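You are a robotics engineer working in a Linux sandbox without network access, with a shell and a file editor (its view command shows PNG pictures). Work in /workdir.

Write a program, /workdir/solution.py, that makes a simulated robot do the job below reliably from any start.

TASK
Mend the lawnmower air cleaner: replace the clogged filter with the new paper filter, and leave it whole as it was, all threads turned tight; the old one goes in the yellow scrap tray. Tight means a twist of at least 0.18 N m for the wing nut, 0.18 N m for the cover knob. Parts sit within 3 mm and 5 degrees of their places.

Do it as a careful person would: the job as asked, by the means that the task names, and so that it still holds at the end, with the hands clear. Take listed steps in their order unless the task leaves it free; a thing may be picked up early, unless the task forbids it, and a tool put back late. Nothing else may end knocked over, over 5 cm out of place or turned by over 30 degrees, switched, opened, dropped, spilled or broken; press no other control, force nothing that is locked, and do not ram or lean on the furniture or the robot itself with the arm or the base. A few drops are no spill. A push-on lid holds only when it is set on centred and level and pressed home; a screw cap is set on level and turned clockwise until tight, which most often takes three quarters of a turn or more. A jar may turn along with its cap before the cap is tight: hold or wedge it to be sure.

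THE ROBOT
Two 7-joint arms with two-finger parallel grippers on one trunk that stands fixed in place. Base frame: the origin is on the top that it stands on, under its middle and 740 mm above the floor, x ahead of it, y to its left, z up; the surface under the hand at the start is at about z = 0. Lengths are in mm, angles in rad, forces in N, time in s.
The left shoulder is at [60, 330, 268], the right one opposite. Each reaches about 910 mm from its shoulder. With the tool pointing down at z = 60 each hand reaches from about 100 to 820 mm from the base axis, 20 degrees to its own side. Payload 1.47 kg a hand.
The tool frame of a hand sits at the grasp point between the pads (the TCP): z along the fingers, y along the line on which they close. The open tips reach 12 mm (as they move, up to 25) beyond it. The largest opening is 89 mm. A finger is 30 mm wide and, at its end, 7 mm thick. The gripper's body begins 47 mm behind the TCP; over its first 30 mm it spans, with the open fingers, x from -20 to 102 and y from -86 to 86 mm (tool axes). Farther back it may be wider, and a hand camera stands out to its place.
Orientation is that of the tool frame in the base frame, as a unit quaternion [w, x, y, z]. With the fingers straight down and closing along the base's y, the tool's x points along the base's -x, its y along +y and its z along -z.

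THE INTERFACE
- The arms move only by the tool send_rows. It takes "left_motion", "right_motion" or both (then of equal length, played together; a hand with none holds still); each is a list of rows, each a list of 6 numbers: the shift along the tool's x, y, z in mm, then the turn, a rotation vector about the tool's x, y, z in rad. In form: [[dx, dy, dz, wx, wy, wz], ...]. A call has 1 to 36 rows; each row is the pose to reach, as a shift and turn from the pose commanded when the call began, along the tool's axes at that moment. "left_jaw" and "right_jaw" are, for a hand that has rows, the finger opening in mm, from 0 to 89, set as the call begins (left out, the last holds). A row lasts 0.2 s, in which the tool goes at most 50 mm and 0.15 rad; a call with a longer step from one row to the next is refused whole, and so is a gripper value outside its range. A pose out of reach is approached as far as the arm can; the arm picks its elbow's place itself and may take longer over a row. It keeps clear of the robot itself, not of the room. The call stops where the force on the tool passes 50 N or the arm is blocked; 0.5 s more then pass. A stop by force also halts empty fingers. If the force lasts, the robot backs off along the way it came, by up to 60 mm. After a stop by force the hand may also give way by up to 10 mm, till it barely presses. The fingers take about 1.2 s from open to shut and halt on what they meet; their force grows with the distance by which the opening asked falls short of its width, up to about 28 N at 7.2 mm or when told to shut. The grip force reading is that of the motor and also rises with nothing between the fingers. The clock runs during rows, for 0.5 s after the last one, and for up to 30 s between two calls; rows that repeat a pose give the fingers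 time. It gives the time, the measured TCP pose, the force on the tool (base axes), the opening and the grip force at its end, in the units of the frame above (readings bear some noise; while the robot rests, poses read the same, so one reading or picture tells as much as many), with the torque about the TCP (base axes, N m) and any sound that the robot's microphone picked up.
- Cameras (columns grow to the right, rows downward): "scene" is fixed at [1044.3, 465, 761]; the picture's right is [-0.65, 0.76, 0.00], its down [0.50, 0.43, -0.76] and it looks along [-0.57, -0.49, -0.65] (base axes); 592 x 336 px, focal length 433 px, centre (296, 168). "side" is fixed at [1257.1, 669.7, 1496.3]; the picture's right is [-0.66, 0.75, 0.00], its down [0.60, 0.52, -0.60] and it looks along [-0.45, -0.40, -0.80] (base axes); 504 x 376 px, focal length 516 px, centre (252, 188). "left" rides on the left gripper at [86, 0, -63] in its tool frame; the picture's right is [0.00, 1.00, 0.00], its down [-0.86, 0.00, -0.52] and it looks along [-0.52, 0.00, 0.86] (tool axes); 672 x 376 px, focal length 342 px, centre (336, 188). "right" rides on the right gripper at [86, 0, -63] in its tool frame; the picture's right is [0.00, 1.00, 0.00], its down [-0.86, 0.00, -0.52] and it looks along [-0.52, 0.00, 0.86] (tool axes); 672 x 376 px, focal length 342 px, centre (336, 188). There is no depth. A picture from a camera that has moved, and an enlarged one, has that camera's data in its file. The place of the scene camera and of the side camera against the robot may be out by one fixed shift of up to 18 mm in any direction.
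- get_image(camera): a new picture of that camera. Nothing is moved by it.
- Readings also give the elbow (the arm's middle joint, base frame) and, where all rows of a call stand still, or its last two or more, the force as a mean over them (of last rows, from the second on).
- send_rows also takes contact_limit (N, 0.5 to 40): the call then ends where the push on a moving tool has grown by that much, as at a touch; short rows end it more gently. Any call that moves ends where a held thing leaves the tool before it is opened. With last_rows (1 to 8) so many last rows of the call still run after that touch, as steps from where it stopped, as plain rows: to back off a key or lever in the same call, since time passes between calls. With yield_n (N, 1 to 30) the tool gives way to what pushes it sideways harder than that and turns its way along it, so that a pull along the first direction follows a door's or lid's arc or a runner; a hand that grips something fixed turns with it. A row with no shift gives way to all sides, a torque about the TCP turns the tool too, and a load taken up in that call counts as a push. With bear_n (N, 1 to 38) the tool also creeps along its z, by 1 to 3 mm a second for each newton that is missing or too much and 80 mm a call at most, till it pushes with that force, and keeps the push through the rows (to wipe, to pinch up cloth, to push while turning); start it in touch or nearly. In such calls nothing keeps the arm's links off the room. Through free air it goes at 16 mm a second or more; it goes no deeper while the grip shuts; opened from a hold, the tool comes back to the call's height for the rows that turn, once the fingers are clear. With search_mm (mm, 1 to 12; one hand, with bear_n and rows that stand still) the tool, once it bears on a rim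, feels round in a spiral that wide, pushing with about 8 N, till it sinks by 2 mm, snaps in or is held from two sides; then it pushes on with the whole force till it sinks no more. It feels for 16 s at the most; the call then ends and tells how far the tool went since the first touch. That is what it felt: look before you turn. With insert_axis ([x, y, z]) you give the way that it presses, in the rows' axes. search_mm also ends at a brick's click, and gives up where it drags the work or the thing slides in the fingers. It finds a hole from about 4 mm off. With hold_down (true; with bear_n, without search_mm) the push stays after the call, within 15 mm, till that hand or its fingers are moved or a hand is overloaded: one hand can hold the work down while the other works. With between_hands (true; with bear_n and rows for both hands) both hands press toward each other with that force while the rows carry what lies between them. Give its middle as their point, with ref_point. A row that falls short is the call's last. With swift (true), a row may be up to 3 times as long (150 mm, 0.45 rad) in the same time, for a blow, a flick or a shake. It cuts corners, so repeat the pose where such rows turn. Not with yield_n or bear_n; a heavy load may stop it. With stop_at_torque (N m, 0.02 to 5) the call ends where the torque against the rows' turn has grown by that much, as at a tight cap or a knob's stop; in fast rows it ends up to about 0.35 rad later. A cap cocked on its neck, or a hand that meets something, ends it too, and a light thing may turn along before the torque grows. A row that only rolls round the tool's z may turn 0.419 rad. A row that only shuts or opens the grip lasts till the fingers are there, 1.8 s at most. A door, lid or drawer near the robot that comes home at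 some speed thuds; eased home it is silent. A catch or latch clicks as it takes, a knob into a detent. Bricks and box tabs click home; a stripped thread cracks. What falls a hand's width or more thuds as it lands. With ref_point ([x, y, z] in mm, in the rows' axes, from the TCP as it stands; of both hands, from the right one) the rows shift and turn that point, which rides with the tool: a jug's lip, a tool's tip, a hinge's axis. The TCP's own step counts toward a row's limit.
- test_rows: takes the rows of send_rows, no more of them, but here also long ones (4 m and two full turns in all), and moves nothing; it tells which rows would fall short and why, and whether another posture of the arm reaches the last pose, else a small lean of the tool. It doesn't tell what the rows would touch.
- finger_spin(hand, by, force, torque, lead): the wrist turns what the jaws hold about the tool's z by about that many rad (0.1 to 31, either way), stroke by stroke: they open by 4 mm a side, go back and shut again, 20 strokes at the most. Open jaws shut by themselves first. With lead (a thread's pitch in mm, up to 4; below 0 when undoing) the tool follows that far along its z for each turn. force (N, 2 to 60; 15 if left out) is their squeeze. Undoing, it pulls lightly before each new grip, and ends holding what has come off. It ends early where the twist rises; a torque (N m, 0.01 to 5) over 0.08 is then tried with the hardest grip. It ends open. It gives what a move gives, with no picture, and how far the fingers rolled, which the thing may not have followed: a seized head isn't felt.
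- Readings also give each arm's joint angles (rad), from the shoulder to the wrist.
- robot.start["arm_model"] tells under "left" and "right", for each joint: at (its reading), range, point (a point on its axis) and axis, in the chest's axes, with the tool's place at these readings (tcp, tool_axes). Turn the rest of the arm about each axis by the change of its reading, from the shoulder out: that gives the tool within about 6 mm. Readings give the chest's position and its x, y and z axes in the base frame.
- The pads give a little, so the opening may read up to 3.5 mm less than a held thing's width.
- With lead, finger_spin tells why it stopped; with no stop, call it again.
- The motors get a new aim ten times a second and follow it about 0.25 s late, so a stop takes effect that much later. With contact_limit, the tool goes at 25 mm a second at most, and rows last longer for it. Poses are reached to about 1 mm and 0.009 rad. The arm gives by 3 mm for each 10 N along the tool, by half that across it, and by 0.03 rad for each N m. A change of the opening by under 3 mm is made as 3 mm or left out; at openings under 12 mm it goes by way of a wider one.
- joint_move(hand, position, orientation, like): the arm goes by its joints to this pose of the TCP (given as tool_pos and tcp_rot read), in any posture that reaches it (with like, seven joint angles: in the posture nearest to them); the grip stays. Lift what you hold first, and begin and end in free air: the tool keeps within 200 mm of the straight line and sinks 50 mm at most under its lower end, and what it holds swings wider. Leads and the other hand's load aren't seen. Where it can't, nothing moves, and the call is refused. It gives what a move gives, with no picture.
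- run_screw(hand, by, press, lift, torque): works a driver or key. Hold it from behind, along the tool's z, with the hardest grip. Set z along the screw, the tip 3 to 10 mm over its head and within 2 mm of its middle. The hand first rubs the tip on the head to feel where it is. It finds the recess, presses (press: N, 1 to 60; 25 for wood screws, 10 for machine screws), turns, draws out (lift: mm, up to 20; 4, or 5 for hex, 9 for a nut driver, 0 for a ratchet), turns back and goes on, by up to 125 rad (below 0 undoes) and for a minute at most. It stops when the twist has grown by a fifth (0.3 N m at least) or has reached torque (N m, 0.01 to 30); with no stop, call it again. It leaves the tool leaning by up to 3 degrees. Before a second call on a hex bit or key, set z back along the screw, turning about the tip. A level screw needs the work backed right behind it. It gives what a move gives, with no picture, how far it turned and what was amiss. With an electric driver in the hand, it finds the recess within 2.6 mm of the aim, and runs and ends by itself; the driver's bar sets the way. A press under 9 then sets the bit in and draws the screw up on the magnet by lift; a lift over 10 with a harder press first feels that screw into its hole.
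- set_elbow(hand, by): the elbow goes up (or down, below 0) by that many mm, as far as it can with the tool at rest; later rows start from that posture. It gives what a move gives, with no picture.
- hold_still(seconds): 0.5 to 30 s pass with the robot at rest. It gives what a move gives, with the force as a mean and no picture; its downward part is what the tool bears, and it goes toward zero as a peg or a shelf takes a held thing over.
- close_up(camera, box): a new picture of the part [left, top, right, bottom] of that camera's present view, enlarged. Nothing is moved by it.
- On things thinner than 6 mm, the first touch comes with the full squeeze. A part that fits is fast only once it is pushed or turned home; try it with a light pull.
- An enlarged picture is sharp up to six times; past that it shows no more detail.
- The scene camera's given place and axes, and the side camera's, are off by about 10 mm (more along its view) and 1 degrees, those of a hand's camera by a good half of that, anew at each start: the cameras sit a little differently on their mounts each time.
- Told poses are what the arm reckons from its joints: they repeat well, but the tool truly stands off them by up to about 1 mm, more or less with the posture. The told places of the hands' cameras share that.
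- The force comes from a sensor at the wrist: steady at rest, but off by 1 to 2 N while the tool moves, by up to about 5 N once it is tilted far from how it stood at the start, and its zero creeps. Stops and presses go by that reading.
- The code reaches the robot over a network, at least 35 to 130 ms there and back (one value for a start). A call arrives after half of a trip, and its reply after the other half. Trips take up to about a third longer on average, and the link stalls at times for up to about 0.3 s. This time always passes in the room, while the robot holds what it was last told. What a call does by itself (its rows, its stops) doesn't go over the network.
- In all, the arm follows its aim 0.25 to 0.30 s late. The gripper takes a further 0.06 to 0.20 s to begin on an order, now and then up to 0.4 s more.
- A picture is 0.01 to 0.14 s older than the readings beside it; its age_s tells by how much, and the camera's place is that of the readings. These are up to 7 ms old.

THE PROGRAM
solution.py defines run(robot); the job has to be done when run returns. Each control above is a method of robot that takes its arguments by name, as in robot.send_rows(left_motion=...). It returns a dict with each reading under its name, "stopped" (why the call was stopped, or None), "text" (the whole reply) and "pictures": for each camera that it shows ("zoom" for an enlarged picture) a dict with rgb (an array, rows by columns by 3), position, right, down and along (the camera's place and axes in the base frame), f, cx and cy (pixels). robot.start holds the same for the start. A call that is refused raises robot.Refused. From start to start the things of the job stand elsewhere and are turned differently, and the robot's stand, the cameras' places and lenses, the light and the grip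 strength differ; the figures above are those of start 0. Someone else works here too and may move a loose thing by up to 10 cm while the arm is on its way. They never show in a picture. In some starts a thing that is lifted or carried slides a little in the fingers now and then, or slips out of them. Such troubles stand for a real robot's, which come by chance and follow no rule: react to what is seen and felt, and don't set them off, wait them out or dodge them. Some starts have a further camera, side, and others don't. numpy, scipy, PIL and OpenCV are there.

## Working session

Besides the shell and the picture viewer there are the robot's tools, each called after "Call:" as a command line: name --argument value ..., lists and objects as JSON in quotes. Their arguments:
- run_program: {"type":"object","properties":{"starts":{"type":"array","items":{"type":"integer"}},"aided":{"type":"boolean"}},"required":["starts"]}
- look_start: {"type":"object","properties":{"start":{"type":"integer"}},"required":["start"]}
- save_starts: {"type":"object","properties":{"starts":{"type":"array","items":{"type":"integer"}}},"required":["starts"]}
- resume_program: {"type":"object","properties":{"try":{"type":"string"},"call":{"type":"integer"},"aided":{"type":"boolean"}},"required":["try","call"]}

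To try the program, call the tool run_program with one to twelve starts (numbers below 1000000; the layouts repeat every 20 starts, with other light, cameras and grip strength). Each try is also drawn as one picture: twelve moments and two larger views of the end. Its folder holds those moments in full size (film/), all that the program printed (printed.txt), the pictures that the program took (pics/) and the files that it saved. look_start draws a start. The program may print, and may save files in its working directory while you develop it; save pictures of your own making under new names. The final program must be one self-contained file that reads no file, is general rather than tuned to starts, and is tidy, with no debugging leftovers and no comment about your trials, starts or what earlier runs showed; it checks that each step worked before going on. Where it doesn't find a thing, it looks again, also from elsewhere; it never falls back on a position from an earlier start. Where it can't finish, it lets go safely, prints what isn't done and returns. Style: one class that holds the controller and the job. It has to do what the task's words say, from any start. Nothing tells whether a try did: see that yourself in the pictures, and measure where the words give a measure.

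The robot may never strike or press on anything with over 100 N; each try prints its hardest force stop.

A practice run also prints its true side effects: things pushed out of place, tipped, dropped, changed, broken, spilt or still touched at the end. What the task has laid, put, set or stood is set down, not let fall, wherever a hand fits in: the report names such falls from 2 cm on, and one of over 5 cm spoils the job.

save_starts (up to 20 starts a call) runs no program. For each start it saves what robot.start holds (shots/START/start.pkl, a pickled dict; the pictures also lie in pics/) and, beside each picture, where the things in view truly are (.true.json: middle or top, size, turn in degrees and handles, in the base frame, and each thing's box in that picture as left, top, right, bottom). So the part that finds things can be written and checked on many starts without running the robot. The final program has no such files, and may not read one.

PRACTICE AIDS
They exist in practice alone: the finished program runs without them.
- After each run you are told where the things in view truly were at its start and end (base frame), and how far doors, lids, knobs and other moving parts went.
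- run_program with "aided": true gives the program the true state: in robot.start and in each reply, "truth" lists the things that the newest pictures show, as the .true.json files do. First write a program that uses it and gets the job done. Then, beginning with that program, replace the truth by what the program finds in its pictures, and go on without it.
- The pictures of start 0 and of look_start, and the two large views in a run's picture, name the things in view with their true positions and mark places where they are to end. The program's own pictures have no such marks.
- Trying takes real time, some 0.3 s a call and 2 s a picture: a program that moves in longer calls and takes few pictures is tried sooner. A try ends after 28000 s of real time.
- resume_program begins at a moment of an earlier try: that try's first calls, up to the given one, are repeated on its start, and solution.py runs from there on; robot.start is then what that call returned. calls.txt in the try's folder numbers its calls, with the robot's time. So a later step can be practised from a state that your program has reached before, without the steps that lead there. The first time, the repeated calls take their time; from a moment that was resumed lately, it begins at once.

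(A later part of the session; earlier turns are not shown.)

```bash
cd /workdir && sed -n 420,880p job2.py
```

```text
        if self.wall_gap(self.shoulder[hand]) > 450:
            self.order("set_elbow", hand=hand, by=150)

    def use(self, hand):
        if hand != self.hand:
            self.stow()
            self.hand = hand

    # ---- Seeing

    def view(self, picture, hand):
        """A picture with its camera, maps from -1 to 1 of each colour, and what of the robot is in the way."""
        rgb = cv2.GaussianBlur(picture["rgb"].astype(np.float32), (0, 0), 0.9)
        r, g, b = np.log(rgb + 4).transpose(2, 0, 1)
        rg, gb, light = r - g, g - b, (r + g + b) / 3
        brown = (rg > 0.1) & (gb > 0.1) & (abs(rg - gb) < 0.35) & (light > 3)
        tint, cast, level = [np.median(m[brown]) for m in (r - b, gb - rg, light)] if brown.any() else (0.55, 0.0, 4.3)
        warm = (r - b) / tint
        around = cv2.medianBlur(np.clip(warm[::8, ::8] * 100, 45, 130).astype(np.uint8), 15) / 100
        plain = 0.22 + cast + rg - gb  # neither green nor yellow
        maps = dict(red=(rg - gb - 0.3) / 0.15, yellow=(gb - rg - 0.6) / 0.25, green=(0.22 * tint - rg) / 0.12,
                    grey=np.minimum((0.62 - warm / cv2.resize(around, rgb.shape[1::-1])) / 0.3, plain / 0.12),
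                    black=np.minimum.reduce([(-1.9 - np.log(np.maximum(warm * np.exp(light - level), 0.02))) / 0.8,
                                             (plain + 0.05) / 0.15, (level + 0.4 - light) / 0.25]),
                    white=np.minimum((0.6 - abs(warm)) / 0.2, (light - level - 0.1) / 0.25))
        maps["wood"] = -np.maximum.reduce([(0.55 - warm) / 0.2, maps["yellow"], maps["red"], maps["green"]])
        p, R = self.tool(hand)
        gap = self.state[hand + "_gripper_width"] / 2
        own = [p + np.vstack([block((-13, 13), (s * (gap - 2), s * (gap + 11)), [28 - 13 * (gap / 44.5) ** 3]),
                              block((-20, 20), (s * (gap - 2), s * (gap + 30)), [-35])]) @ R.T for s in (-1, 1)]
        for arm in HANDS:
            joints = [at(self.shoulder[arm], 0), self.shoulder[arm], np.array(self.state[arm + "_elbow"])]
            own += [np.vstack([lathe((45, -30), (r, 0), (45, 30))[::2] + q for q in np.linspace(a, b, 6)])
                    for r, a, b in zip((65, 85), joints, joints[1:])]
        return dict(hand=hand, rgb=rgb, position=np.array(picture["position"], float), f=picture["f"], own=own + MAST,
                    centre=np.array([picture["cx"], picture["cy"]]) - 0.5,
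                    axes=np.array([picture[k] for k in ("right", "down", "along")], float),
                    maps={colour: np.clip(m, -1, 1).astype(np.float32) for colour, m in maps.items()})

    def look(self):
        return self.view(self.order("get_image", camera=self.hand)["pictures"][self.hand], self.hand)

    def project(self, view, points, mount=None):
        """Pixels and depths of points."""
        mount = self.mount[view["hand"]] if mount is None else mount
        q = ((points - view["position"]) @ view["axes"].T - mount[:3]) @ cv2.Rodrigues(mount[3:])[0]
        return view["centre"] + view["f"] * q[..., :2] / np.maximum(q[..., 2:], 1), q[..., 2]

    def paint(self, canvas, pixels, value):
        if len(pixels) > 2:
            hull = cv2.convexHull(np.round(np.clip(pixels, -8000, 8000) * 16).astype(np.int32))
            cv2.fillConvexPoly(canvas, hull, value, shift=4)

    def masked(self, view, *but):
        """The view with the robot and all known things masked out, but for the things named."""
        hidden = list(view["own"])
        for name, pose in self.places.items():
            if name == "carburettor" and name not in but:
                hidden += [points @ turn(pose[2]).T + at(pose, 0) for points in BODY + [LABEL] * ("knob" not in but)]
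                hidden += [points for part in self.stack for points in self.solids(part, pose + (0, 0, 0, 0, PARTS[part]["seat"]))]
            elif name not in (*but, "tray", *self.unsure):
                hidden += self.solids(name, pose)
        if self.held and view["hand"] == self.hand:
            (p, R), (foot, axes), part = self.tool(self.hand), self.grip, PARTS[self.held]
            hull = lathe((part["radius"] + 3, -6), (part["radius"] + 3, part["height"]))
            hidden.append(p + (foot + hull @ axes.T) @ R.T)
        seen = np.ones(view["rgb"].shape[:2], np.uint8)
        for points in hidden:
            pixels, depth = self.project(view, points)
            self.paint(seen, pixels[depth > 20], 0)
        return dict(view, seen=seen, maps={colour: m * seen for colour, m in view["maps"].items()})

    def frame(self, name, pose):
        """The foot and the axes of a thing that rests at this pose."""
        R, points = turn(pose[2], pose[3]), CORNERS[name]
        if name == "nut" and abs(pose[3]) == PI / 2:  # it rolls onto one wing or the other
            R = R @ turn(0.37 * np.sign(pose[3]))
        return at(pose[:2] - R[:2, 2] * points[:, 2].max() / 2, pose[4] - (points @ R[2]).min()), R

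    def solids(self, name, pose):
        foot, R = self.frame(name, pose)
        return [foot + points @ R.T for _, points in SHAPES[name][1]]

    def pieces(self, name, pose):
        """(colour, amount of it, points) for each piece of a thing and of what shows with it on the stud."""
        group = {name: pose[4]}
        if name == "carburettor":
            shown = self.stack[self.stack.index("cover"):] if "cover" in self.stack else self.stack[:1]
            group.update({part: PARTS[part]["seat"] for part in shown}, stud=78)
        elif pose[4] > 60:
            group.update(stud=78)
        return [(SHAPES[part][0], value, points) for part, floor in group.items()
                for (value, _), points in zip(SHAPES[part][1], self.solids(part, [*pose[:4], floor]))]

    def likeness(self, view, colour, pieces):
        """How well a colour fills the pieces' outline and ends at it, from -1 to 1."""
        shown = []
        for own, value, points in sorted(pieces, key=lambda piece: -np.linalg.norm(piece[2].mean(axis=0) - view["position"])):
            pixels, depth = self.project(view, points)
            shown.append((value * (own == colour), pixels[depth > 20]))
        corners = np.concatenate([pixels for value, pixels in shown if value])
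        if len(corners) < 3:
            return 0.0
        size = np.array(view["seen"].shape[::-1])
        low, high = np.maximum(corners.min(axis=0), -size / 2), np.minimum(corners.max(axis=0), 1.5 * size)
        if (np.minimum(high, size) <= np.maximum(low, 0)).any():
            return 0.0
        zoom = 72 / (high - low).max()
        origin = (low + high) / 2 - 47.5 / zoom
        mask = np.zeros((192, 192), np.uint8)
        for value, pixels in shown:
            self.paint(mask, (pixels - origin) * 2 * zoom + 0.5, int(255 * value))
        mask = cv2.resize(mask, (96, 96), interpolation=cv2.INTER_AREA) / np.float32(255)
        blur = cv2.GaussianBlur(mask, (0, 0), 3.5)
        patch = cv2.warpAffine(view["maps"][colour], zoom * np.column_stack([np.eye(2), -origin]), (96, 96))
        inner, outer = mask * (1.04 - blur), (1 - mask) * blur
        return float((inner * patch).sum() / (inner.sum() + 1) - (outer * patch).sum() / (outer.sum() + 1)) / 2

    def round(self, name, pose):
        return name in PARTS and name != "nut" and abs(np.sin(pose[3])) < 0.1

    def match(self, views, name, seeds, tries):
        """The (likeness, pose) pairs reached from the most promising seeds, best first."""
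        colours = [SHAPES[name][0]] + ["red"] * (name == "carburettor" and bool(self.stack))

        def cost(pose):
            pieces = self.pieces(name, pose)
            return -sum(self.likeness(view, colour, pieces) for view in views for colour in colours) / len(colours)

        results = []
        for seed in sorted(seeds, key=cost)[:tries]:
            n = 2 if self.round(name, seed) else 3
            steps = np.diag([SIZES[name] / 14, SIZES[name] / 14, 0.15, 0, 0])[:n]
            best = minimize(lambda x: cost(seed + x @ steps), np.zeros(n), method="Nelder-Mead",
                            options=dict(initial_simplex=np.eye(n + 1, n, -1), xatol=0.03, fatol=1, maxfev=120))
            results.append((-best.fun, seed + best.x @ steps))
        return sorted(results, key=lambda result: -result[0])

    def edges(self, view, name, pose, reach):
        """Points of the visible outlines, their normals in the picture, the best edge near each and its strength."""
        seen = cv2.erode(view["seen"], np.ones((7, 7)), borderValue=0)
        marks = []
        for _, _, points in sorted(self.pieces(name, pose), key=lambda piece: np.linalg.norm(piece[2].mean(axis=0) - view["position"])):
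            pixels = np.clip(self.project(view, points)[0], -2000, 2000)
            ring = cv2.convexHull(pixels.astype(np.float32), returnPoints=False)[:, 0]
            ring = np.append(ring, ring[0])
            sides = np.diff(pixels[ring], axis=0)
            run = np.append(0, np.cumsum(np.linalg.norm(sides, axis=1) + 1e-6))
            t = np.arange(0.5, run[-1], np.clip(run[-1] / 60, 2, 8))
            spots = np.column_stack([np.interp(t, run, c) for c in points[ring].T])
            normals = (sides / np.diff(run)[:, None])[np.searchsorted(run, t) - 1] @ [[0, 1], [-1, 0]]
            on = self.project(view, spots)[0]
            u, v = np.clip(np.round(on), 0, np.array(seen.shape[::-1]) - 1).astype(int).T
            marks.append(np.hstack([spots, normals, on])[seen[v, u] > 0])
            self.paint(seen, pixels, 0)
        spots, normals, on = np.split(np.concatenate(marks), [3, 5], axis=1)
        if not len(spots):
            return spots, normals, on, np.zeros(0)
        offsets = np.arange(-reach - 1, reach + 1.1, 0.25)
        lines = cv2.remap(view["rgb"], (on[:, None] + offsets[:, None] * normals[:, None]).astype(np.float32), None, cv2.INTER_CUBIC)
        step = np.linalg.norm(lines[:, 6:] - lines[:, :-6], axis=2)
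        contrast = step / (step + 0.12 * np.linalg.norm(lines.mean(axis=1), axis=1)[:, None] + 4)
        crest = (step[:, 1:-1] >= step[:, 2:]) & (step[:, 1:-1] >= step[:, :-2])
        strength = crest * contrast[:, 1:-1] ** 2 * np.exp(-(offsets[4:-4] / reach) ** 2)
        return spots, normals, on + offsets[4:-4][strength.argmax(axis=1), None] * normals, strength.max(axis=1)

    def refine(self, views, name, pose, slack=10.0, calibrate=False):
        """Fit outlines to the pictures' edges, and the camera's mount too if asked: (how well, pose)."""
        hand = views[0]["hand"]
        scale = np.array([slack, slack, 1e-3 if self.round(name, pose) else 0.5, 5, 5, 12, 0.008, 0.008, 0.008])[:9 if calibrate else 3]
        for reach in (9, 9, 7, 5, 4, 3, 2, 2) if calibrate else (5, 3, 2):
            marks = []
            for view in views:
                own = pose
                if reach > 5:
                    own = self.match([view], name, [pose + [*shift, 0, 0] for shift in block((-8, 0, 8), (-8, 0, 8), [0])], 1)[0][1]
                spots, *rest = self.edges(view, name, own, reach)
                marks.append((view, (spots - at(own, 0)) @ turn(own[2] - pose[2]), *rest))

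            def misses(x):
                R, shift, mount = turn(x[2]), at(pose[:2] + x[:2], 0), x[3:] if calibrate else None
                return np.concatenate([((self.project(view, spots @ R.T + shift, mount)[0] - pixels) * normals).sum(axis=1)
                                       for view, spots, normals, pixels, _ in marks])

            weights = np.concatenate([mark[-1] for mark in marks])
            x = np.append(np.zeros(3), self.mount[hand])[:len(scale)]
            for spread in (reach, reach / 2, reach / 3):
                miss = misses(x)
                slopes = np.column_stack([(misses(x + 0.01 * step) - miss) * 100 for step in np.diag(scale)])
                pull = slopes.T * weights / (1 + (miss / spread) ** 2) ** 2
                x = x - scale * np.linalg.solve(pull @ slopes + 3 * np.eye(len(x)), pull @ miss + 3 * x / scale)
            quality = (weights / (1 + misses(x) ** 2)).sum() / (len(weights) + 10)
            pose = pose + [*x[:3], 0, 0]
            if calibrate:
                self.mount[hand] = x[3:]
        return quality, pose

    def pinpoint(self, views, name, pose):
        starts = [pose + [x, y, a, 0, 0] for x, y in ((0, 0), (2.5, 0), (-2.5, 0), (0, 2.5), (0, -2.5))
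                  for a in ((-0.3, 0, 0.3) if name == "nut" else [0])]
        return max((self.refine(views, name, start) for start in starts), key=lambda result: result[0])

    def from_above(self, view, image, z, grid):
        """What an image of the view shows at the points of a grid at height z."""
        pixels, depth = self.project(view, np.concatenate([grid, 0 * grid[..., :1] + z], axis=-1))
        pixels[depth < 20] = -9
        return cv2.remap(image, pixels.astype(np.float32), None, cv2.INTER_LINEAR)

    def blobs(self, views, name):
        """Places on the bench that show a patch of the thing's colour and size."""
        cell = max(2.5, SIZES[name] / 16)
        grid = np.stack(np.meshgrid(np.arange(-150, 1000, cell), np.arange(-800, 800, cell), indexing="ij"), axis=-1)
        z = 10 if name == "carburettor" else 0.65 * CORNERS[name][:, 2].max()
        found = sum(np.maximum(0, self.from_above(view, view["maps"][SHAPES[name][0]], z, grid)) for view in views)
        spread = SIZES[name] / 4 / cell
        patches = cv2.GaussianBlur(found, (0, 0), spread) - cv2.GaussianBlur(found, (0, 0), 2.5 * spread)
        peaks = (patches == cv2.dilate(patches, np.ones((9, 9)))) & (patches > 0.01)
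        if name != "leaflet":
            peaks &= self.wall_gap(grid) > -10
        return grid[peaks][np.argsort(-patches[peaks])]

    def seeds(self, name, spot):
        """Groups of like poses to try for a thing near a spot."""
        spots = spot + [(0, 0), (1, 0), (-1, 0), (0, 1), (0, -1)] * np.array(SIZES[name] / 5)
        floors, groups = np.zeros(5), []
        for below, half, height in (("carburettor", (95, 70), PLATE), ("tray", (70, 50), 4)):
            if name in PARTS and below in self.places:
                pose = self.places[below]
                floors += height * (abs((spots - pose[:2]) @ turn(pose[2])[:2, :2]) < half).all(axis=1)
        for tip in [0] + PARTS[name]["tips"] if name in self.unsure else [self.places[name][3] if name in self.places else 0]:
            headings = np.arange(6).reshape(1, 6) * PI / 6
            if tip % PI:
                headings = np.arange(12).reshape(4, 3) * PI / 6
            elif name == "leaflet":
                headings = np.arctan2(spot[1], spot[0] - 200) + headings - 2.9
            elif name == "carburettor" and name in self.places:
                headings = self.places[name][2] + headings - PI / 3
            elif name in PARTS and name != "nut":
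                headings = [[0]]
            groups += [[np.array([*xy, heading, tip, floor]) for xy in spots for heading in group] for group in headings for floor in np.unique(floors)]
        return groups

    def novelty(self, views, name, spot):
        """Below 0 where something of a part's colour was all along. The nut, which mirrors what is near it, gets credit for being new."""
        grid, z = spot[:2] + np.mgrid[-1:1:25j, -1:1:25j].T * PARTS[name]["radius"], PARTS[name]["height"] / 2
        colour = SHAPES[name][0]
        now, before = (np.median([np.maximum(0, self.from_above(view, view["maps"][shade], z, grid)).mean() for view in group
                                  if self.from_above(view, view["seen"], z, grid).mean() > 0.5] or [0.05])
                       for group, shade in ((views, colour), (self.first_views, colour.replace("black", "grey"))))
        if name == "nut":  # it fills no more than a third of the square around it
            return np.clip(1.5 * min(now, 0.6 - now) - 3 * before, -0.3, 0.3)
        return np.clip(1.5 * now - 3 * before, -0.3, 0)

    def fits(self, views, name, groups, tries=1):
        """(likeness, edge fit, pose) of the best matches from groups of seeds."""
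        matches = [found for seeds in groups for found in self.match(views, name, seeds, tries)]
        results = []
        for likeness, pose in sorted(matches, key=lambda found: -found[0])[:4 * len(views)]:
            novelty = self.novelty(views, name, pose) if name in PARTS else 0
            results.append((likeness / len(views) + novelty, *self.pinpoint(views, name, pose)))
        self.note(name, results)
        return results

    def best(self, results):
        """The best of such fits, as (score, pose)."""
        return max(((likeness + 2 * edges, pose) for likeness, edges, pose in results), key=lambda result: result[0], default=(0, None))

    def detect(self, view, name):
        """The pose of a known thing in a view, or None: first where it was last seen, then anywhere."""
        views, last = [self.masked(view, name)], self.places[name]
        least = {"nut": (0.15, 0.22), "tray": (0.2, 0.08)}.get(name, (0.2, 0.17))
        headings = np.arange(6) * PI / 6 if name == "nut" and not last[3] else [0]
        there = [[last + [x, y, a, 0, 0] for x, y, _ in block((-0.1, 0, 0.1), (-0.1, 0, 0.1), [0]) * SIZES[name] for a in headings]]
        anywhere = [seeds for spot in self.blobs(views, name)[:8] for seeds in self.seeds(name, spot)]
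        for groups in (there, anywhere):
            results = [fit for fit in self.fits(views, name, groups, 2) if fit[0] > least[0] and fit[1] > least[1]]
            if results:
                return self.best(results)[1]
        return None

    def shows_hole(self, views, pose):
        """Whether the knob's upper face has a dark spot in its middle."""
        foot, axes = self.frame("knob", pose)
        face = foot + 18.5 * axes[:, 2]
        grid, depths = face[:2] + np.mgrid[-12:12.1:0.5, -12:12.1:0.5].T, []
        for view in views:
            light = np.log(self.from_above(view, view["rgb"][..., 1].copy(), face[2], grid) + 4)
            spot = cv2.GaussianBlur(light, (0, 0), 2)
            depths.append((cv2.morphologyEx(spot, cv2.MORPH_CLOSE, np.ones((17, 17))) - spot)[18:31, 18:31].max())
        self.note("hole", np.round(depths, 2))
        return np.median(depths) > 0.45

    def note(self, *what):
        pass

    def on_stud(self, name):
        """Look whether a part is on the stud: its pose there, or None."""
        views = [self.view_carburettor(roll) for roll in ((-0.8, 0.8) if name == "nut" else [0.0])]
        views = [self.masked(view, name, "carburettor") for view in views]
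        seat = np.array([*self.places["carburettor"][:2], 0, 0, PARTS[name]["seat"]])
        if name == "nut":
            found = [self.refine(views, name, seat + (0, 0, heading, 0, height), 1)
                     for heading in np.arange(12) * PI / 12 for height in (0, 7)]
        else:
            poses = [seat + (0, 0, 0, 0, height) for height in range(0, 45, 4)]
            found = [(self.likeness(views[0], SHAPES[name][0], self.pieces(name, pose)), pose) for pose in poses]
        score, pose = max(found, key=lambda result: result[0])
        self.note(name, [(-1, score, pose)])
        return pose if score > {"knob": 0.12, "nut": 0.21}.get(name, 0.28) else None

    def tour(self, near):
        """Yields views of the bench from one place after another, beginning above this one."""
        stops = []
        for hand in [self.hand] if self.held else HANDS:
            shoulder = self.shoulder[hand][:2]
            out = near[:2] - shoulder
            spots = [shoulder + out * np.clip(1, 300 / np.linalg.norm(out), 560 / np.linalg.norm(out))]
            spots += [shoulder + r * turn(a)[:2, 0] for r in (330, 560) for a in (-0.9, 0, 0.9)]
            stops += [(np.linalg.norm(spot - near[:2]) + 250 * (hand != self.hand), hand, at(spot, 320), roll)
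                      for k, spot in enumerate(spots) for roll in ((1.6, -1.6) if k else (1.6, 0, -1.6))]
        for _, hand, p, roll in sorted(stops, key=lambda stop: stop[0]):
            R = self.axes(hand, p, roll)
            if self.strain(hand, p[None], R[None], 89)[0] < 3 and self.wall_gap(p) > 130 and abs(p[1]) < 600:
                self.use(hand)
                self.mind_wrist()
                if self.reaches(p, R, 0):
                    self.hop(p, R, None if self.held else 89)
                    yield self.look()

    def find(self, name):
        """Look from elsewhere for a thing that isn't where it was."""
        for view in self.tour(self.places[name]):
            if self.locate(name, view) is not None:
                return
        raise RuntimeError(f"the {name} is nowhere to be seen")

    def locate(self, name, view=None):
        """Look for a thing from where the hand is, and note its pose."""
        pose = self.detect(view or self.look(), name)
        if pose is not None:
            self.places[name] = pose
        return pose

    def doubt(self, name):
        self.unsure.setdefault(name, self.aim[self.hand][0])

    def sightings(self, views, name, checked):
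        """The (score, pose) of what looks like a lost part in each of these views, but for spots already checked."""
        found = []
        for view in (self.masked(view, name) for view in views):
            spots = [spot for spot in self.blobs([view], name) if np.linalg.norm(spot - self.unsure[name][:2]) < 450
                     and all(np.linalg.norm(spot - other) > 25 for other in checked) and self.novelty([view], name, spot) > -0.1]
            found += [self.best(self.fits([view], name, self.seeds(name, spot))) for spot in spots[:5]]
        return found

    def look_around(self, name):
        """Views of a loose part from three sides that are open, as close as there is room."""
        target = at(self.places[name], self.places[name][4] + PARTS[name]["height"] / 2)
        self.use(min(HANDS, key=lambda hand: abs(self.radius(hand, target) - 420) + 200 * (hand != self.hand)))
        heading, slope, z = block(np.arange(24) * PI / 12, (0.3, 0.6, 0.95), (120, 160, 210, 270)).T
        R = np.array([turn(h) @ DOWN for h in heading])
        rays = slope[:, None] * R[..., 0] + UP
        P = target + rays * (z + 63 - target[2])[:, None] - R @ (86, 0, -63)
        cost = self.strain(self.hand, P, R, 89) + z / 100 + 2 * abs(slope - 0.6) + 5 * (z < target[2] + 100)
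        sight = [self.gaps(target + rise * rays, R, np.zeros((1, 4)), self.columns(name))[1][:, 0] for rise in range(12, 160, 7)]
        cost += np.clip(14 - np.min(sight, axis=0), 0, 25) * 0.8
        views = []
        for _ in range(3):
            option = self.first_in_reach([(cost[i], P[i], R[i]) for i in np.argsort(cost)], 0)
            if option:
                self.hop(*option[1:], 89)
                views.append(self.look())
                cost += 1.5 * (1 + R[..., 0] @ option[2][:, 0]) ** 2 + 3 * (R[..., 0] @ option[2][:, 0] > 0.9)
        return views

    def make_out(self, views, name, rough):
        """The pose of a part near a rough one, from close views; None if it isn't there."""
        views = [self.masked(view, name) for view in views]
        spots = [rough[:2]] + [spot for spot in self.blobs(views, name) if 8 < np.linalg.norm(spot - rough[:2]) < 40][:1]
        fits = self.fits(views, name, [seeds for spot in spots for seeds in self.seeds(name, spot)])
        score, pose = self.best(fit for fit in fits if fit[0] > 0.15)
        if score < 0.6:
            return None
        if name == "knob" and pose[3] < 1:
            pose += self.shows_hole(views, pose) * np.array([0, 0, PI, PI - 2 * pose[3], 0])
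        elif name == "knob" and rough[3] and np.cos((pose - rough)[2]) < 0:  # on its side, its two faces look alike
            pose[2] += PI
        return pose

    def examine(self, name):
        """Find a part that may have fallen, on the stud or anywhere else, and tell how it lies."""
        checked = []
        if name in self.places:
            sightings = [(1.0, self.places.pop(name))]
        else:
            self.stack = [part for part in self.stack if part != name]
            first = self.look()
            self.use(self.main)
            if self.on_stud(name) is not None:
                self.stack.append(name)
                del self.unsure[name]
                return
            sightings = self.sightings([first], name, checked)
        tour = self.tour(self.unsure[name])
        for bar in 0.3 + 0.55 * 0.85 ** np.arange(24):
            score, rough = max(sightings, key=lambda sighting: sighting[0], default=(0, None))
            if score < bar:
                sightings += self.sightings(itertools.islice(tour, 1), name, checked)
                continue
            self.places[name] = rough
            views = self.look_around(name)
            pose = self.make_out(views, name, rough) if views else None
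            if pose is not None:
                self.places[name] = pose
                del self.unsure[name]
                return
            del self.places[name]
            checked.append(rough[:2])
            sightings = [other for other in sightings + self.sightings(views, name, checked) if np.linalg.norm((other[1] - rough)[:2]) > 25]
        raise RuntimeError(f"the {name} is nowhere to be seen")

    def look_at_stud(self, z, roll, aside):
        """Take a picture from height z beside the stud, on whichever side has more room."""
        hand, p = self.hand, at(self.places["carburettor"], z)
        R = self.axes(hand, p, roll)
        P = p - 12 * R[:, 0] + np.outer((aside, -aside), R[:, 1])
        self.hop(P[np.argmin(self.strain(hand, P, np.array([R, R]), 89) + abs(self.radius(hand, P) - 420) / 100)], R)
        return self.look()

    def view_carburettor(self, roll=0.0):
        """Look at the carburettor from close by, past whatever is held, and note where its stud is."""
        hand = self.hand
        height, aside = (self.grip[0][2], PARTS[self.held]["radius"] + 35) if self.held else (35, 0)
        for trial in range(5):
            self.use(hand)
            view = self.look_at_stud(STUD_TOP + 25 + height, 1.0 - np.sign(roll) if trial % 2 else roll, aside)
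            last, pose = self.places["carburettor"], self.detect(view, "carburettor")
            if pose is None:
                if trial % 2:
                    self.find("carburettor")
                continue
            moved = np.linalg.norm((pose - last)[:2])
            self.places["carburettor"] = pose if moved > 1.2 else np.append(0.7 * last[:2] + 0.3 * pose[:2], pose[2:])
            if moved < 15:
                return view
        raise RuntimeError("the carburettor could not be located")

    def survey(self):
        """Find the things, choose the hand that works on the stud, and calibrate the hands' cameras."""
        views = [self.view(self.robot.start["pictures"][hand], hand) for hand in HANDS]
        for x, y, roll in ((270, 250, 1.9), (420, 200, 0.8), (250, 200, -0.8)):
            for self.hand, side in zip(HANDS, (1, -1)):
                p = np.array([x, side * y, 430.0])
                self.travel([p], self.axes(self.hand, p, -side * roll), 89)
            views += [self.view(self.order("get_image", camera=hand)["pictures"][hand], hand) for hand in HANDS]
            if self.place_all(views):
                break
        for name in ("carburettor", "tray", "new filter"):
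            if name not in self.places:
                raise RuntimeError(f"the {name} is nowhere to be seen")
```

```bash
cd /workdir && sed -n 880,1310p job2.py
```

```text
        def awkwardness(hand):
            stud, part, tray = (self.tilt_for(hand, p) for p in (at(self.places["carburettor"], 290), at(self.places["new filter"], 100),
                                                                 self.tray_spot(hand) + 160 * UP))
            crowded = self.radius(OTHER[hand], self.places["carburettor"]) < 265
            return (1000 * (stud != 0) + 700 * crowded + 300 * (part != 0) + (300 if tray is None else 200 * tray)
                    + 0.3 * abs(self.radius(hand, self.places["carburettor"]) - 420))

        self.main = min(HANDS, key=awkwardness)
        self.hand = other = OTHER[self.main]
        self.use(self.main)
        close = self.calibrate()
        self.tell_ends(close)
        self.refine([self.masked(view, "carburettor") for view in views if view["hand"] == other],
                    "carburettor", self.places["carburettor"], 0.001, calibrate=True)
        self.place_all(views, ("leaflet", "tray", "new filter"))
        self.first_views = [self.masked(view) for view in views + close]
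        self.wood = sum(self.from_above(view, view["maps"]["wood"], 0, BENCH) for view in self.first_views)

    def place_all(self, views, names=("leaflet", "carburettor", "tray", "new filter")):
        """Place things roughly from several wide views; returns whether all were seen."""
        for name in names:
            masked = [self.masked(view, name) for view in views]
            seeds = [seed for spot in self.blobs(masked, name)[:6] for seed in self.seeds(name, spot)[0]]
            seeds += [self.places[name]] if name in self.places else []
            matches = self.match(masked, name, seeds, 20 if name == "leaflet" else 8)
            self.note(name, [(m[0], sum(o[0] > m[0] - 0.1 for o in matches), m[1]) for m in matches[:1]])
            if matches and matches[0][0] > (0.25 if name in PARTS else 0.55):
                self.places[name] = matches[0][1]
                if name == "leaflet":
                    self.place_wall([self.masked(view) for view in views])
        return all(name in self.places for name in names)

    def place_wall(self, views):
        """The wall is behind the leaflet, on the straight line at which the bench ends."""
        pose, lines = self.places["leaflet"], []
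        along, behind = np.meshgrid(np.arange(-800, 800, 10.0), np.arange(110, 210, 2.0))
        clear = [cv2.erode(view["seen"], np.ones((19, 19))) for view in views]
        for R in map(turn, pose[2] + np.arange(-0.26, 0.26, 0.01)):
            grid, darkening = pose[:2] + np.stack([along, behind], axis=-1) @ R[:2, :2].T, 0
            for view, seen in zip(views, clear):
                light = np.log(self.from_above(view, view["rgb"], 0, grid)[..., 1] + 4)
                valid = cv2.erode(self.from_above(view, seen, 0, grid), np.ones((9, 3)))[2:-2]
                darkening = darkening + (np.clip(light[:-4] - light[4:] - 0.15, 0, 0.5) * valid).sum(axis=1)
            lines.append((darkening.max(), R[:2, 1], pose[:2] @ R[:2, 1] + behind[2 + darkening.argmax(), 0]))
        self.wall = max(lines, key=lambda line: line[0])[1:]
        self.note("wall", self.wall)

    def calibrate(self):
        """View the carburettor from four sides and solve for its stud and the camera's mount together."""
        for _ in range(3):
            views = [self.look_at_stud(*place) for place in ((240, 1.8, 0), (235, 0.6, 45), (295, -0.6, 70), (235, -1.8, 30))]
            masked = [self.masked(view, "carburettor") for view in views]
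            _, pose = self.refine(masked, "carburettor", self.places["carburettor"], calibrate=True)
            checks = [self.refine([view], "carburettor", pose) for view in masked]
            self.note("calibration", [(0, *check) for check in checks])
            if all(edges > 0.15 and np.linalg.norm((own - pose)[:2]) < 1.5 for edges, own in checks):
                self.places["carburettor"] = pose
                return views
            self.mount[self.hand] = np.zeros(6)
            self.place_all(views[-1:], ["carburettor"])
        raise RuntimeError("the camera could not be calibrated")

    def tell_ends(self, views):
        """Point the carburettor's heading at the end of its plate that bears the bright barrel."""
        pose = self.places["carburettor"]
        barrel = (block(np.arange(46, 70, 2), np.arange(-10, 11, 2), [0]) @ turn(pose[2]).T)[None, :, :2]
        ahead, behind = (sum(np.maximum(0, self.from_above(view, view["maps"]["grey"], 55, pose[:2] + end * barrel)).sum()
                             for view in views) for end in (1, -1))
        pose[2] += PI * (behind > ahead)

    # ---- Handling

    def pinches(self, name, pose, wanted):
        """Yields (cost, position, orientation, width, whether it is the grip wanted, foot, axes) for a part at this pose.

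        The hand may lean about the line on which its jaws close, and take the part with the middle or an edge of its pads.
        """
        for end in [pose, pose + (0, 0, PI, 0, 0)] if pose[3] and "filter" in name else [pose]:
            foot, axes = self.frame(name, end)
            for k, (lines, height, width) in enumerate(GRIPS[name]):
                for y, lean in itertools.product(lines @ axes.T, {wanted, -0.55, -0.3, 0, 0.3, 0.6, 0.95}):
                    if abs(y[2]) > 0.5:
                        continue
                    y = y * (1, 1, name != "nut")
                    R = turn(np.arctan2(-y[0], y[1])) @ cv2.Rodrigues(np.arcsin(y[2]) * np.eye(3)[0])[0] @ turn(0, PI + lean)
                    (x_up, y_up, z_up), (across, _, along) = R[2].round(6), axes[:, 2] @ R
                    neck = name == "cover" and k == 0
                    if z_up > -0.55 or neck and along > 0.01:
                        continue
                    pinch = foot + axes[:, 2] * (64 - 12 * along + 15 * abs(across) if neck else height)
                    tilt = np.arctan2(across, -along)
                    left_over = np.arccos(min(1, np.hypot(across, along)) * np.cos(tilt - np.clip(tilt, -0.62, 1.05)))
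                    for edge in [0] if neck else (0, 10, -10):
                        true = k == 0 and not pose[3] and lean == wanted and not edge
                        room = pinch[2] - pose[4] - (CLEAR if true else 1.2) - 15 * abs(x_up) - edge * x_up - abs(y_up) * (width / 2 + 17)
                        depth = min(12 if width < 60 else 20, room / -z_up)
                        if depth > 1.6:
                            cost = 4 * (not true) + 0.5 * k + 3 * abs(y_up) + 0.15 * abs(edge) + 0.3 * max(0, 8 - depth)
                            cost += 5 * left_over + 4 * (left_over > TOPPLE)
                            yield cost, pinch - R @ (edge, 0, FINGER - depth), R, width, true, foot, axes

    def grasps(self, hand, name, pose, wanted):
        """(cost, position, orientation, opening, whether it is the grip wanted, foot, axes) for this hand, best first."""
        cost, P, R, widths, *rest = map(np.array, zip(*self.pinches(name, pose, wanted)))
        cost += max(0, self.regrips - 2) * np.random.default_rng(self.regrips).uniform(0.5, 1.5, len(cost)) * ~rest[0]
        if name in self.released:
            cost -= 0.3 * (np.einsum("nij,ij->n", R, self.released[name]) > 2.98)
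        options = []
        for width in np.unique(widths):
            these = np.flatnonzero(widths == width)
            for opening in {min(89, width + 20), width + 9}:
                total = cost[these] + 0.25 * (width + 20 - opening) + self.strain(hand, P[these], R[these], opening, name)
                options += [(value, P[i], R[i], opening, *(column[i] for column in rest)) for value, i in zip(total, these)]
        return sorted(options, key=lambda option: option[0])

    def first_in_reach(self, options, back):
        """The first of these (cost, position, orientation, ...) that the arm can get to from `back` mm short of it, or None."""
        self.mind_wrist()
        for _ in range(20):
            if not options or options[0][0] > 70:
                break
            p, R = options[0][1:3]
            if self.reaches(p, R, back):
                return options[0]
            self.missed.append((p, R))
            options = [option for option in options if np.linalg.norm(option[1] - p) > 60 or (option[2] * R).sum() < 2.92]
        self.go_home()
        return None

    def shut(self, name, foot, axes, true=True):
        width, part = self.jaws(0), PARTS[name]
        if abs(width - part["width"]) > 3 if true else width < 8:
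            self.doubt(name)
            raise RuntimeError(f"the grip missed the {name}")
        p, R = self.tool(self.hand)
        foot, axes = R.T @ (foot - p), R.T @ axes
        foot[1] = -axes[1, 2] * part["height"] / 2
        self.held, self.grip, self.width, self.true_grip = name, (foot, axes), width, true

    def pick(self, name, wanted, just_examined):
        """Pick up a part that is not screwed on, looking once more just before the hand goes in."""
        hand, on_stud = self.hand, name in self.stack
        for _ in range(6):
            pose = self.on_stud(name) if on_stud else self.places[name]
            if pose is None:
                return self.doubt(name)
            option = self.first_in_reach(self.grasps(hand, name, pose, wanted), 45)
            if option is None:
                raise RuntimeError(f"no way of reaching the {name} was found")
            _, p, R, opening, true, foot, axes = option
            self.hop(p - 45 * R[:, 2], R, opening)
            self.released[name] = R
            now = pose if on_stud or just_examined and not true else self.locate(name)
            if now is None and not just_examined:
                return self.doubt(name)
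            if now is None:
                now, true = pose, False
            turned = 0 if self.round(name, now) else abs(wrap(2 * (now - pose)[2])) / 2
            if np.linalg.norm((now - pose)[[0, 1, 4]]) < 4.5 and turned < 0.12:
                break
        else:
            true = False
        p, foot = p + at(now - pose, 0), foot + at(now - pose, 0)
        self.travel([p - 45 * R[:, 2]])
        self.missed.append((p, R))
        if self.slide(p, 6, 3) and np.linalg.norm(self.aim[hand][0] - p) > (2 if true else 5):
            if not on_stud:
                self.doubt(name)
            raise RuntimeError(f"the fingers touched something on the way to the {name}")
        self.shut(name, foot, axes, true)
        self.lift(on_stud)

    def lift(self, off_stud):
        """Draw the gripped part up: gently until it is known to be free, and straight until it is off the stud."""
        name, p = self.held, self.aim[self.hand][0]
        if self.slide(p + 10 * UP, 8):
            raise RuntimeError(f"the {name} is stuck")
        self.stack = [part for part in self.stack if part != name]
        self.places.pop(name, None)
        self.missed = []
        if off_stud:
            self.travel([at(p, max(p[2] + 10, STUD_TOP + 16 + np.linalg.norm(self.grip[0])))], step=13)

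    def set_down(self, spots):
        """Set the held part down on the best of these (cost, place) pairs, as near upright as the grip allows."""
        name, part, (foot, axes) = self.held, PARTS[self.held], self.grip
        hull = foot + CORNERS[name] @ axes.T
        outline = np.vstack([hull, block((-15, 15), [0], [26 - 13 * (self.width / 89) ** 3])])
        tilt, upright, found = np.arctan2(axes[0, 2], -axes[2, 2]), axes[2, 2] < -0.81, []
        for lean in [tilt] if upright else {np.clip(tilt, -0.62, 1.3), -0.55, -0.4, 0, 0.6, 0.8, 0.95, 1.05, 1.2}:
            for R in (turn(heading, PI + lean) for heading in np.arange(24) * PI / 12):
                reach = at(R @ (foot + axes[:, 2] * part["height"] / 2), (outline @ R[2]).min())
                left_over = np.arccos(min(1, R[2] @ axes[:, 2]))
                found += [(spot - reach, R, extra + 8 * left_over + 4 * (left_over > TOPPLE), spot) for extra, spot in spots]
        P, R, extra, places = map(np.array, zip(*found))
        opening = min(89, max(part["opening"], self.width + 14))
        cost = self.strain(self.hand, P, R, opening, name) + extra
        options = [(cost[i], P[i], R[i], places[i]) for i in np.argsort(cost)]
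        option = self.first_in_reach(options, 20) if options[0][2][2, 2] > -0.99 else options[0]
        if option is None:
            raise RuntimeError(f"no way of setting the {name} down was found")
        _, p, R, spot = option
        self.hop(p + 20 * UP, R)
        if not self.slide(p - 14 * UP, 3, 1.5) or self.aim[self.hand][0][2] > p[2] + 12:
            self.wood[np.linalg.norm(BENCH - spot[:2], axis=2) < 30] = -1
            raise RuntimeError(f"the {name} found no footing")
        self.jaws(opening)
        self.held, self.released[name] = None, R
        x, y, _ = R @ axes[:, 0 if upright else 2]
        self.places[name] = np.array([*spot[:2], np.arctan2(y, x), PI / 2 * (R[2] @ axes[:, 2] < 0.7), spot[2]])
        self.travel([self.aim[self.hand][0] + 3 * UP - 75 * R[:, 2]], step=25)
        if not upright or name in self.unsure or self.locate(name) is None:
            self.unsure[name] = spot

    def unscrew(self, name):
        """Turn a threaded part off stroke by stroke, trying after each whether it lifts."""
        part, hand = PARTS[name], self.hand
        pose = self.on_stud(name)
        if pose is None:
            return self.doubt(name)
        stud, start, end = self.places["carburettor"], 2.3, -2.3
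        if name == "nut":
            start, end = wrap(2 * (self.azimuth(hand, stud) - pose[2] - PI / 2 - 0.8)) / 2 + 0.8, -PI / 2
        z = part["seat"] + CLEAR + FINGER
        self.travel([at(stud, STUD_TOP + 40)], self.axes(hand, at(stud, z), start), part["opening"])
        unloaded = self.state[hand + "_wrist_force"][2]
        if self.slide(at(stud, z), 6):
            raise RuntimeError(f"the fingers touched something on the way to the {name}")
        for stroke in range(30):
            self.shut(name, at(stud, z - CLEAR - FINGER), self.aim[hand][1] @ DOWN @ turn(PI / 2))
            z += part["pitch"] * (start - end) / (2 * PI)
            poses = self.twist(z, end, 0.38 if stroke else 0.2)
            stop = self.play(poses + [(poses[-1][0] + 2 * UP, poses[-1][1])] * 3)
            if stop:
                raise RuntimeError(stop)
            if self.state[hand + "_mean force"][2] - unloaded > -1.8 and not self.slide(at(stud, z + 9), 5):
                return self.lift(True)
            start, self.held = -end, None
            self.play([(at(stud, z), self.aim[hand][1])] * 3 + self.twist(z, start), part["opening"])
        raise RuntimeError(f"the {name} does not come off its thread")

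    def put_on_stud(self, roll):
        """Lower the held part over the stud, feeling for the hole if it stops early."""
        name, part, hand = self.held, PARTS[self.held], self.hand
        self.view_carburettor(roll)
        if abs(self.state[hand + "_gripper_width"] - part["width"]) > 3:
            raise RuntimeError(f"the {name} has shifted in the fingers")
        R = self.axes(hand, at(self.places["carburettor"], 0), roll)
        seated = at(self.places["carburettor"], part["seat"] + part["rest"]) - R @ self.grip[0]
        above = at(seated, STUD_TOP + 9 + self.grip[0][2])
        self.travel([at(above, self.aim[hand][0][2]), above], R)
        for _ in range(3):
            self.slide(seated - 7 * UP, 4)
            if self.aim[hand][0][2] < seated[2] + 2.5:
                break
            self.play([self.aim[hand]] * 2, bear_n=6, search_mm=5)
            self.aim[hand] = self.tool(hand)
            if self.aim[hand][0][2] < seated[2] + 6.5:
                break
        self.note("rests", self.aim[hand][0] - seated)
        if not -4 < self.aim[hand][0][2] - seated[2] < 6.5:
            raise RuntimeError(f"the {name} did not go down onto its seat")
        self.stack.append(name)

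    def screw(self):
        """Start the held part on its thread, run it down stroke by stroke and tighten it."""
        part, hand = PARTS[self.held], self.hand
        winged = self.held == "nut"
        end, home = PI / 2 if winged else 2.2, part["seat"] + CLEAR + FINGER
        self.play(self.twist(self.aim[hand][0][2], end, 0.3), bear_n=4)
        if not self.slide(self.aim[hand][0] + 9 * UP, 5, 2):
            raise RuntimeError(f"the {self.stack.pop()} did not catch its thread")
        z = home + 5.5 * part["pitch"]
        for _ in range(30):
            roll = self.roll(hand, *self.aim[hand])
            start = roll - PI * np.floor((roll + 2.4) / PI) if winged else -end
            self.play([self.aim[hand]] * 3 + self.twist(z, start), part["opening"])
            unloaded, torques = self.state[hand + "_ft_torque"][2], [0, 0]
            if abs(self.jaws(0) - part["width"]) > 3:
                raise RuntimeError(f"the grip missed the {self.held}")
            z = max(z - part["pitch"] * (end - start) / (2 * PI), home)
            if not self.play(self.twist(z, end, 0.3), stop_at_torque=0.13):
                continue
            if z > home + 1.5 * part["pitch"]:
                raise RuntimeError(f"the {self.held} binds before it is down")
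            while self.roll(hand, *self.aim[hand]) < 2.6:
                if self.play(self.twist(z, self.roll(hand, *self.aim[hand]) + 0.05)):
                    break
                torques.append(self.state[hand + "_ft_torque"][2] - unloaded)
                if np.mean(torques[-3:]) > TIGHT:  # single readings chatter
                    return self.note("tight", np.round(torques[-3:], 2))
        raise RuntimeError(f"the {self.held} does not get tight")

    def recover(self):
        """After a mishap: set down what is still held, or else let go and back away."""
        name, hand = self.held, self.hand
        if name and name not in self.stack:
            self.doubt(name)
            self.width = self.jaws(0)
            if self.width > 8:
                if np.linalg.norm(self.aim[hand][0][:2] - self.places["carburettor"][:2]) < 30:
                    self.lift(True)
                return self.set_down(self.free_spots(name, {hand, self.main}))
            self.places.pop(name, None)
            self.order("hold_still", seconds=4)
        self.held = None
        if self.squeezing:
            self.jaws(max(46, min(89, self.state[hand + "_gripper_width"] + 16)))
        p, R = self.aim[hand]
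        if p[2] < 215:
            self.play([(p - back * R[:, 2], R) for back in range(10, 70, 10)], contact_limit=10)

    # ---- The job

    def fetch(self, name, hand, tilt=0.0):
        """Get a part upright into this hand with this tilt, by way of the bench and the other hand if need be."""
        for self.regrips in range(10):
            doubtful = sorted(self.unsure)
            for part in doubtful:
                self.examine(part)
            if name in self.stack:
                self.use(self.main)
            else:
                self.use(min(HANDS, key=lambda h: self.grasps(h, name, self.places[name], tilt)[0][0] + 6 * (h != hand) + (h != self.hand)))
            if name in self.stack and "pitch" in PARTS[name]:
                self.unscrew(name)
            else:
                self.pick(name, tilt if self.hand == hand else 0.0, name in doubtful)
            if self.held:
                if self.hand == hand and self.true_grip:
                    return
                self.set_down(self.free_spots(name, {hand, self.hand}))
        raise RuntimeError(f"the {name} could not be taken properly")

    def remove(self, name):
        self.fetch(name, self.main)
        self.set_down(self.free_spots(name, [self.main]))

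    def tray_spot(self, hand):
        """The tray's middle, or a little beside it if that is too near the hand's own shoulder."""
        tray = self.places["tray"]
        shifts = block(np.arange(-32, 33, 4), (-8, -4, 0, 4, 8), [4]) @ turn(tray[2]).T
        spots = at(tray, 0) + shifts
        return spots[np.argmin(np.linalg.norm(shifts, axis=1) + 5 * np.maximum(0, 208 - self.radius(hand, spots)))]

    def scrap(self, name):
        tilts = {hand: self.tilt_for(hand, self.tray_spot(hand) + 160 * UP) for hand in (self.main, OTHER[self.main])}
        hand = next((hand for hand in tilts if tilts[hand] is not None), None)
        if hand is None:
            raise RuntimeError("the tray is out of reach")
        self.fetch(name, hand, tilts[hand])
        p = self.tray_spot(hand) + 140 * UP
        self.hop(p, self.axes(hand, p, 0.0, turn(self.azimuth(hand, p), -tilts[hand]) @ -UP))
        if self.locate("tray") is None:
            self.find("tray")
        self.set_down([(0, self.tray_spot(hand))])
        if name in self.unsure:
            self.examine(name)
        tray, pose = self.places["tray"], self.places[name]
        if (abs((pose - tray)[:2] @ turn(tray[2])[:2, :2]) > (50, 30)).any():
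            raise RuntimeError(f"the {name} is not in the tray")

    def fit(self, name):
        part = PARTS[name]
        if name in self.unsure and name not in self.places:
            self.examine(name)
        if name in self.stack:
            self.remove(name)
        self.fetch(name, self.main)
        self.put_on_stud(-2.2 if "pitch" in part else 0.0)
        if "pitch" in part:
            self.screw()
        self.jaws(part["opening"])
        self.held = None
        self.travel([at(self.aim[self.hand][0], STUD_TOP + 60)])
        if "pitch" not in part:
            pose = self.on_stud(name)
            if pose is None or pose[4] > part["seat"] + 4:
                raise RuntimeError(f"the {name} is not seen on its seat")

    def finish(self):
        if self.held:
            self.recover()
        p = self.aim[self.hand][0]
        self.travel([at(p, max(p[2], 290))], jaw=89)

    def let_go(self):
        """Lower what is held until it bears on something, and leave it there."""
        p = self.aim[self.hand][0]
        self.slide(at(p, 20), 3)
        self.jaws(PARTS[self.held]["opening"])
        self.held = None
        self.slide(at(p, max(p[2], STUD_TOP + 60)), 10)

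    def attempt(self, step, *arguments):
        for trial in range(6):
            try:
                if trial:
                    self.recover()
                return step(*arguments)
            except (RuntimeError, self.robot.Refused) as error:
                trouble = str(error)
                print(f"Trouble: {trouble}.")
        raise RuntimeError(trouble)

    def run(self):
        steps = [("find the things", self.survey)]
        steps += [(f"take off the {name}", self.remove, name) for name in ("knob", "cover", "nut")]
        steps += [("put the old filter in the tray", self.scrap, "old filter")]
        steps += [(f"fit the {name}", self.fit, name) for name in ("new filter", "nut", "cover", "knob")]
        try:
            while steps:
                self.attempt(*steps[0][1:])
                steps.pop(0)
            print("The new filter is fitted, both threads are tight and the old filter is in the tray.")
        except RuntimeError:
            print("Not done: " + ", ".join(step[0] for step in steps) + ".")
        try:
            self.attempt(self.finish)
        except RuntimeError:
            print("The hand could not be put away.")
            if self.held:
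                with contextlib.suppress(RuntimeError, self.robot.Refused):
                    self.let_go()


def run(robot):
    Job(robot).run()
```

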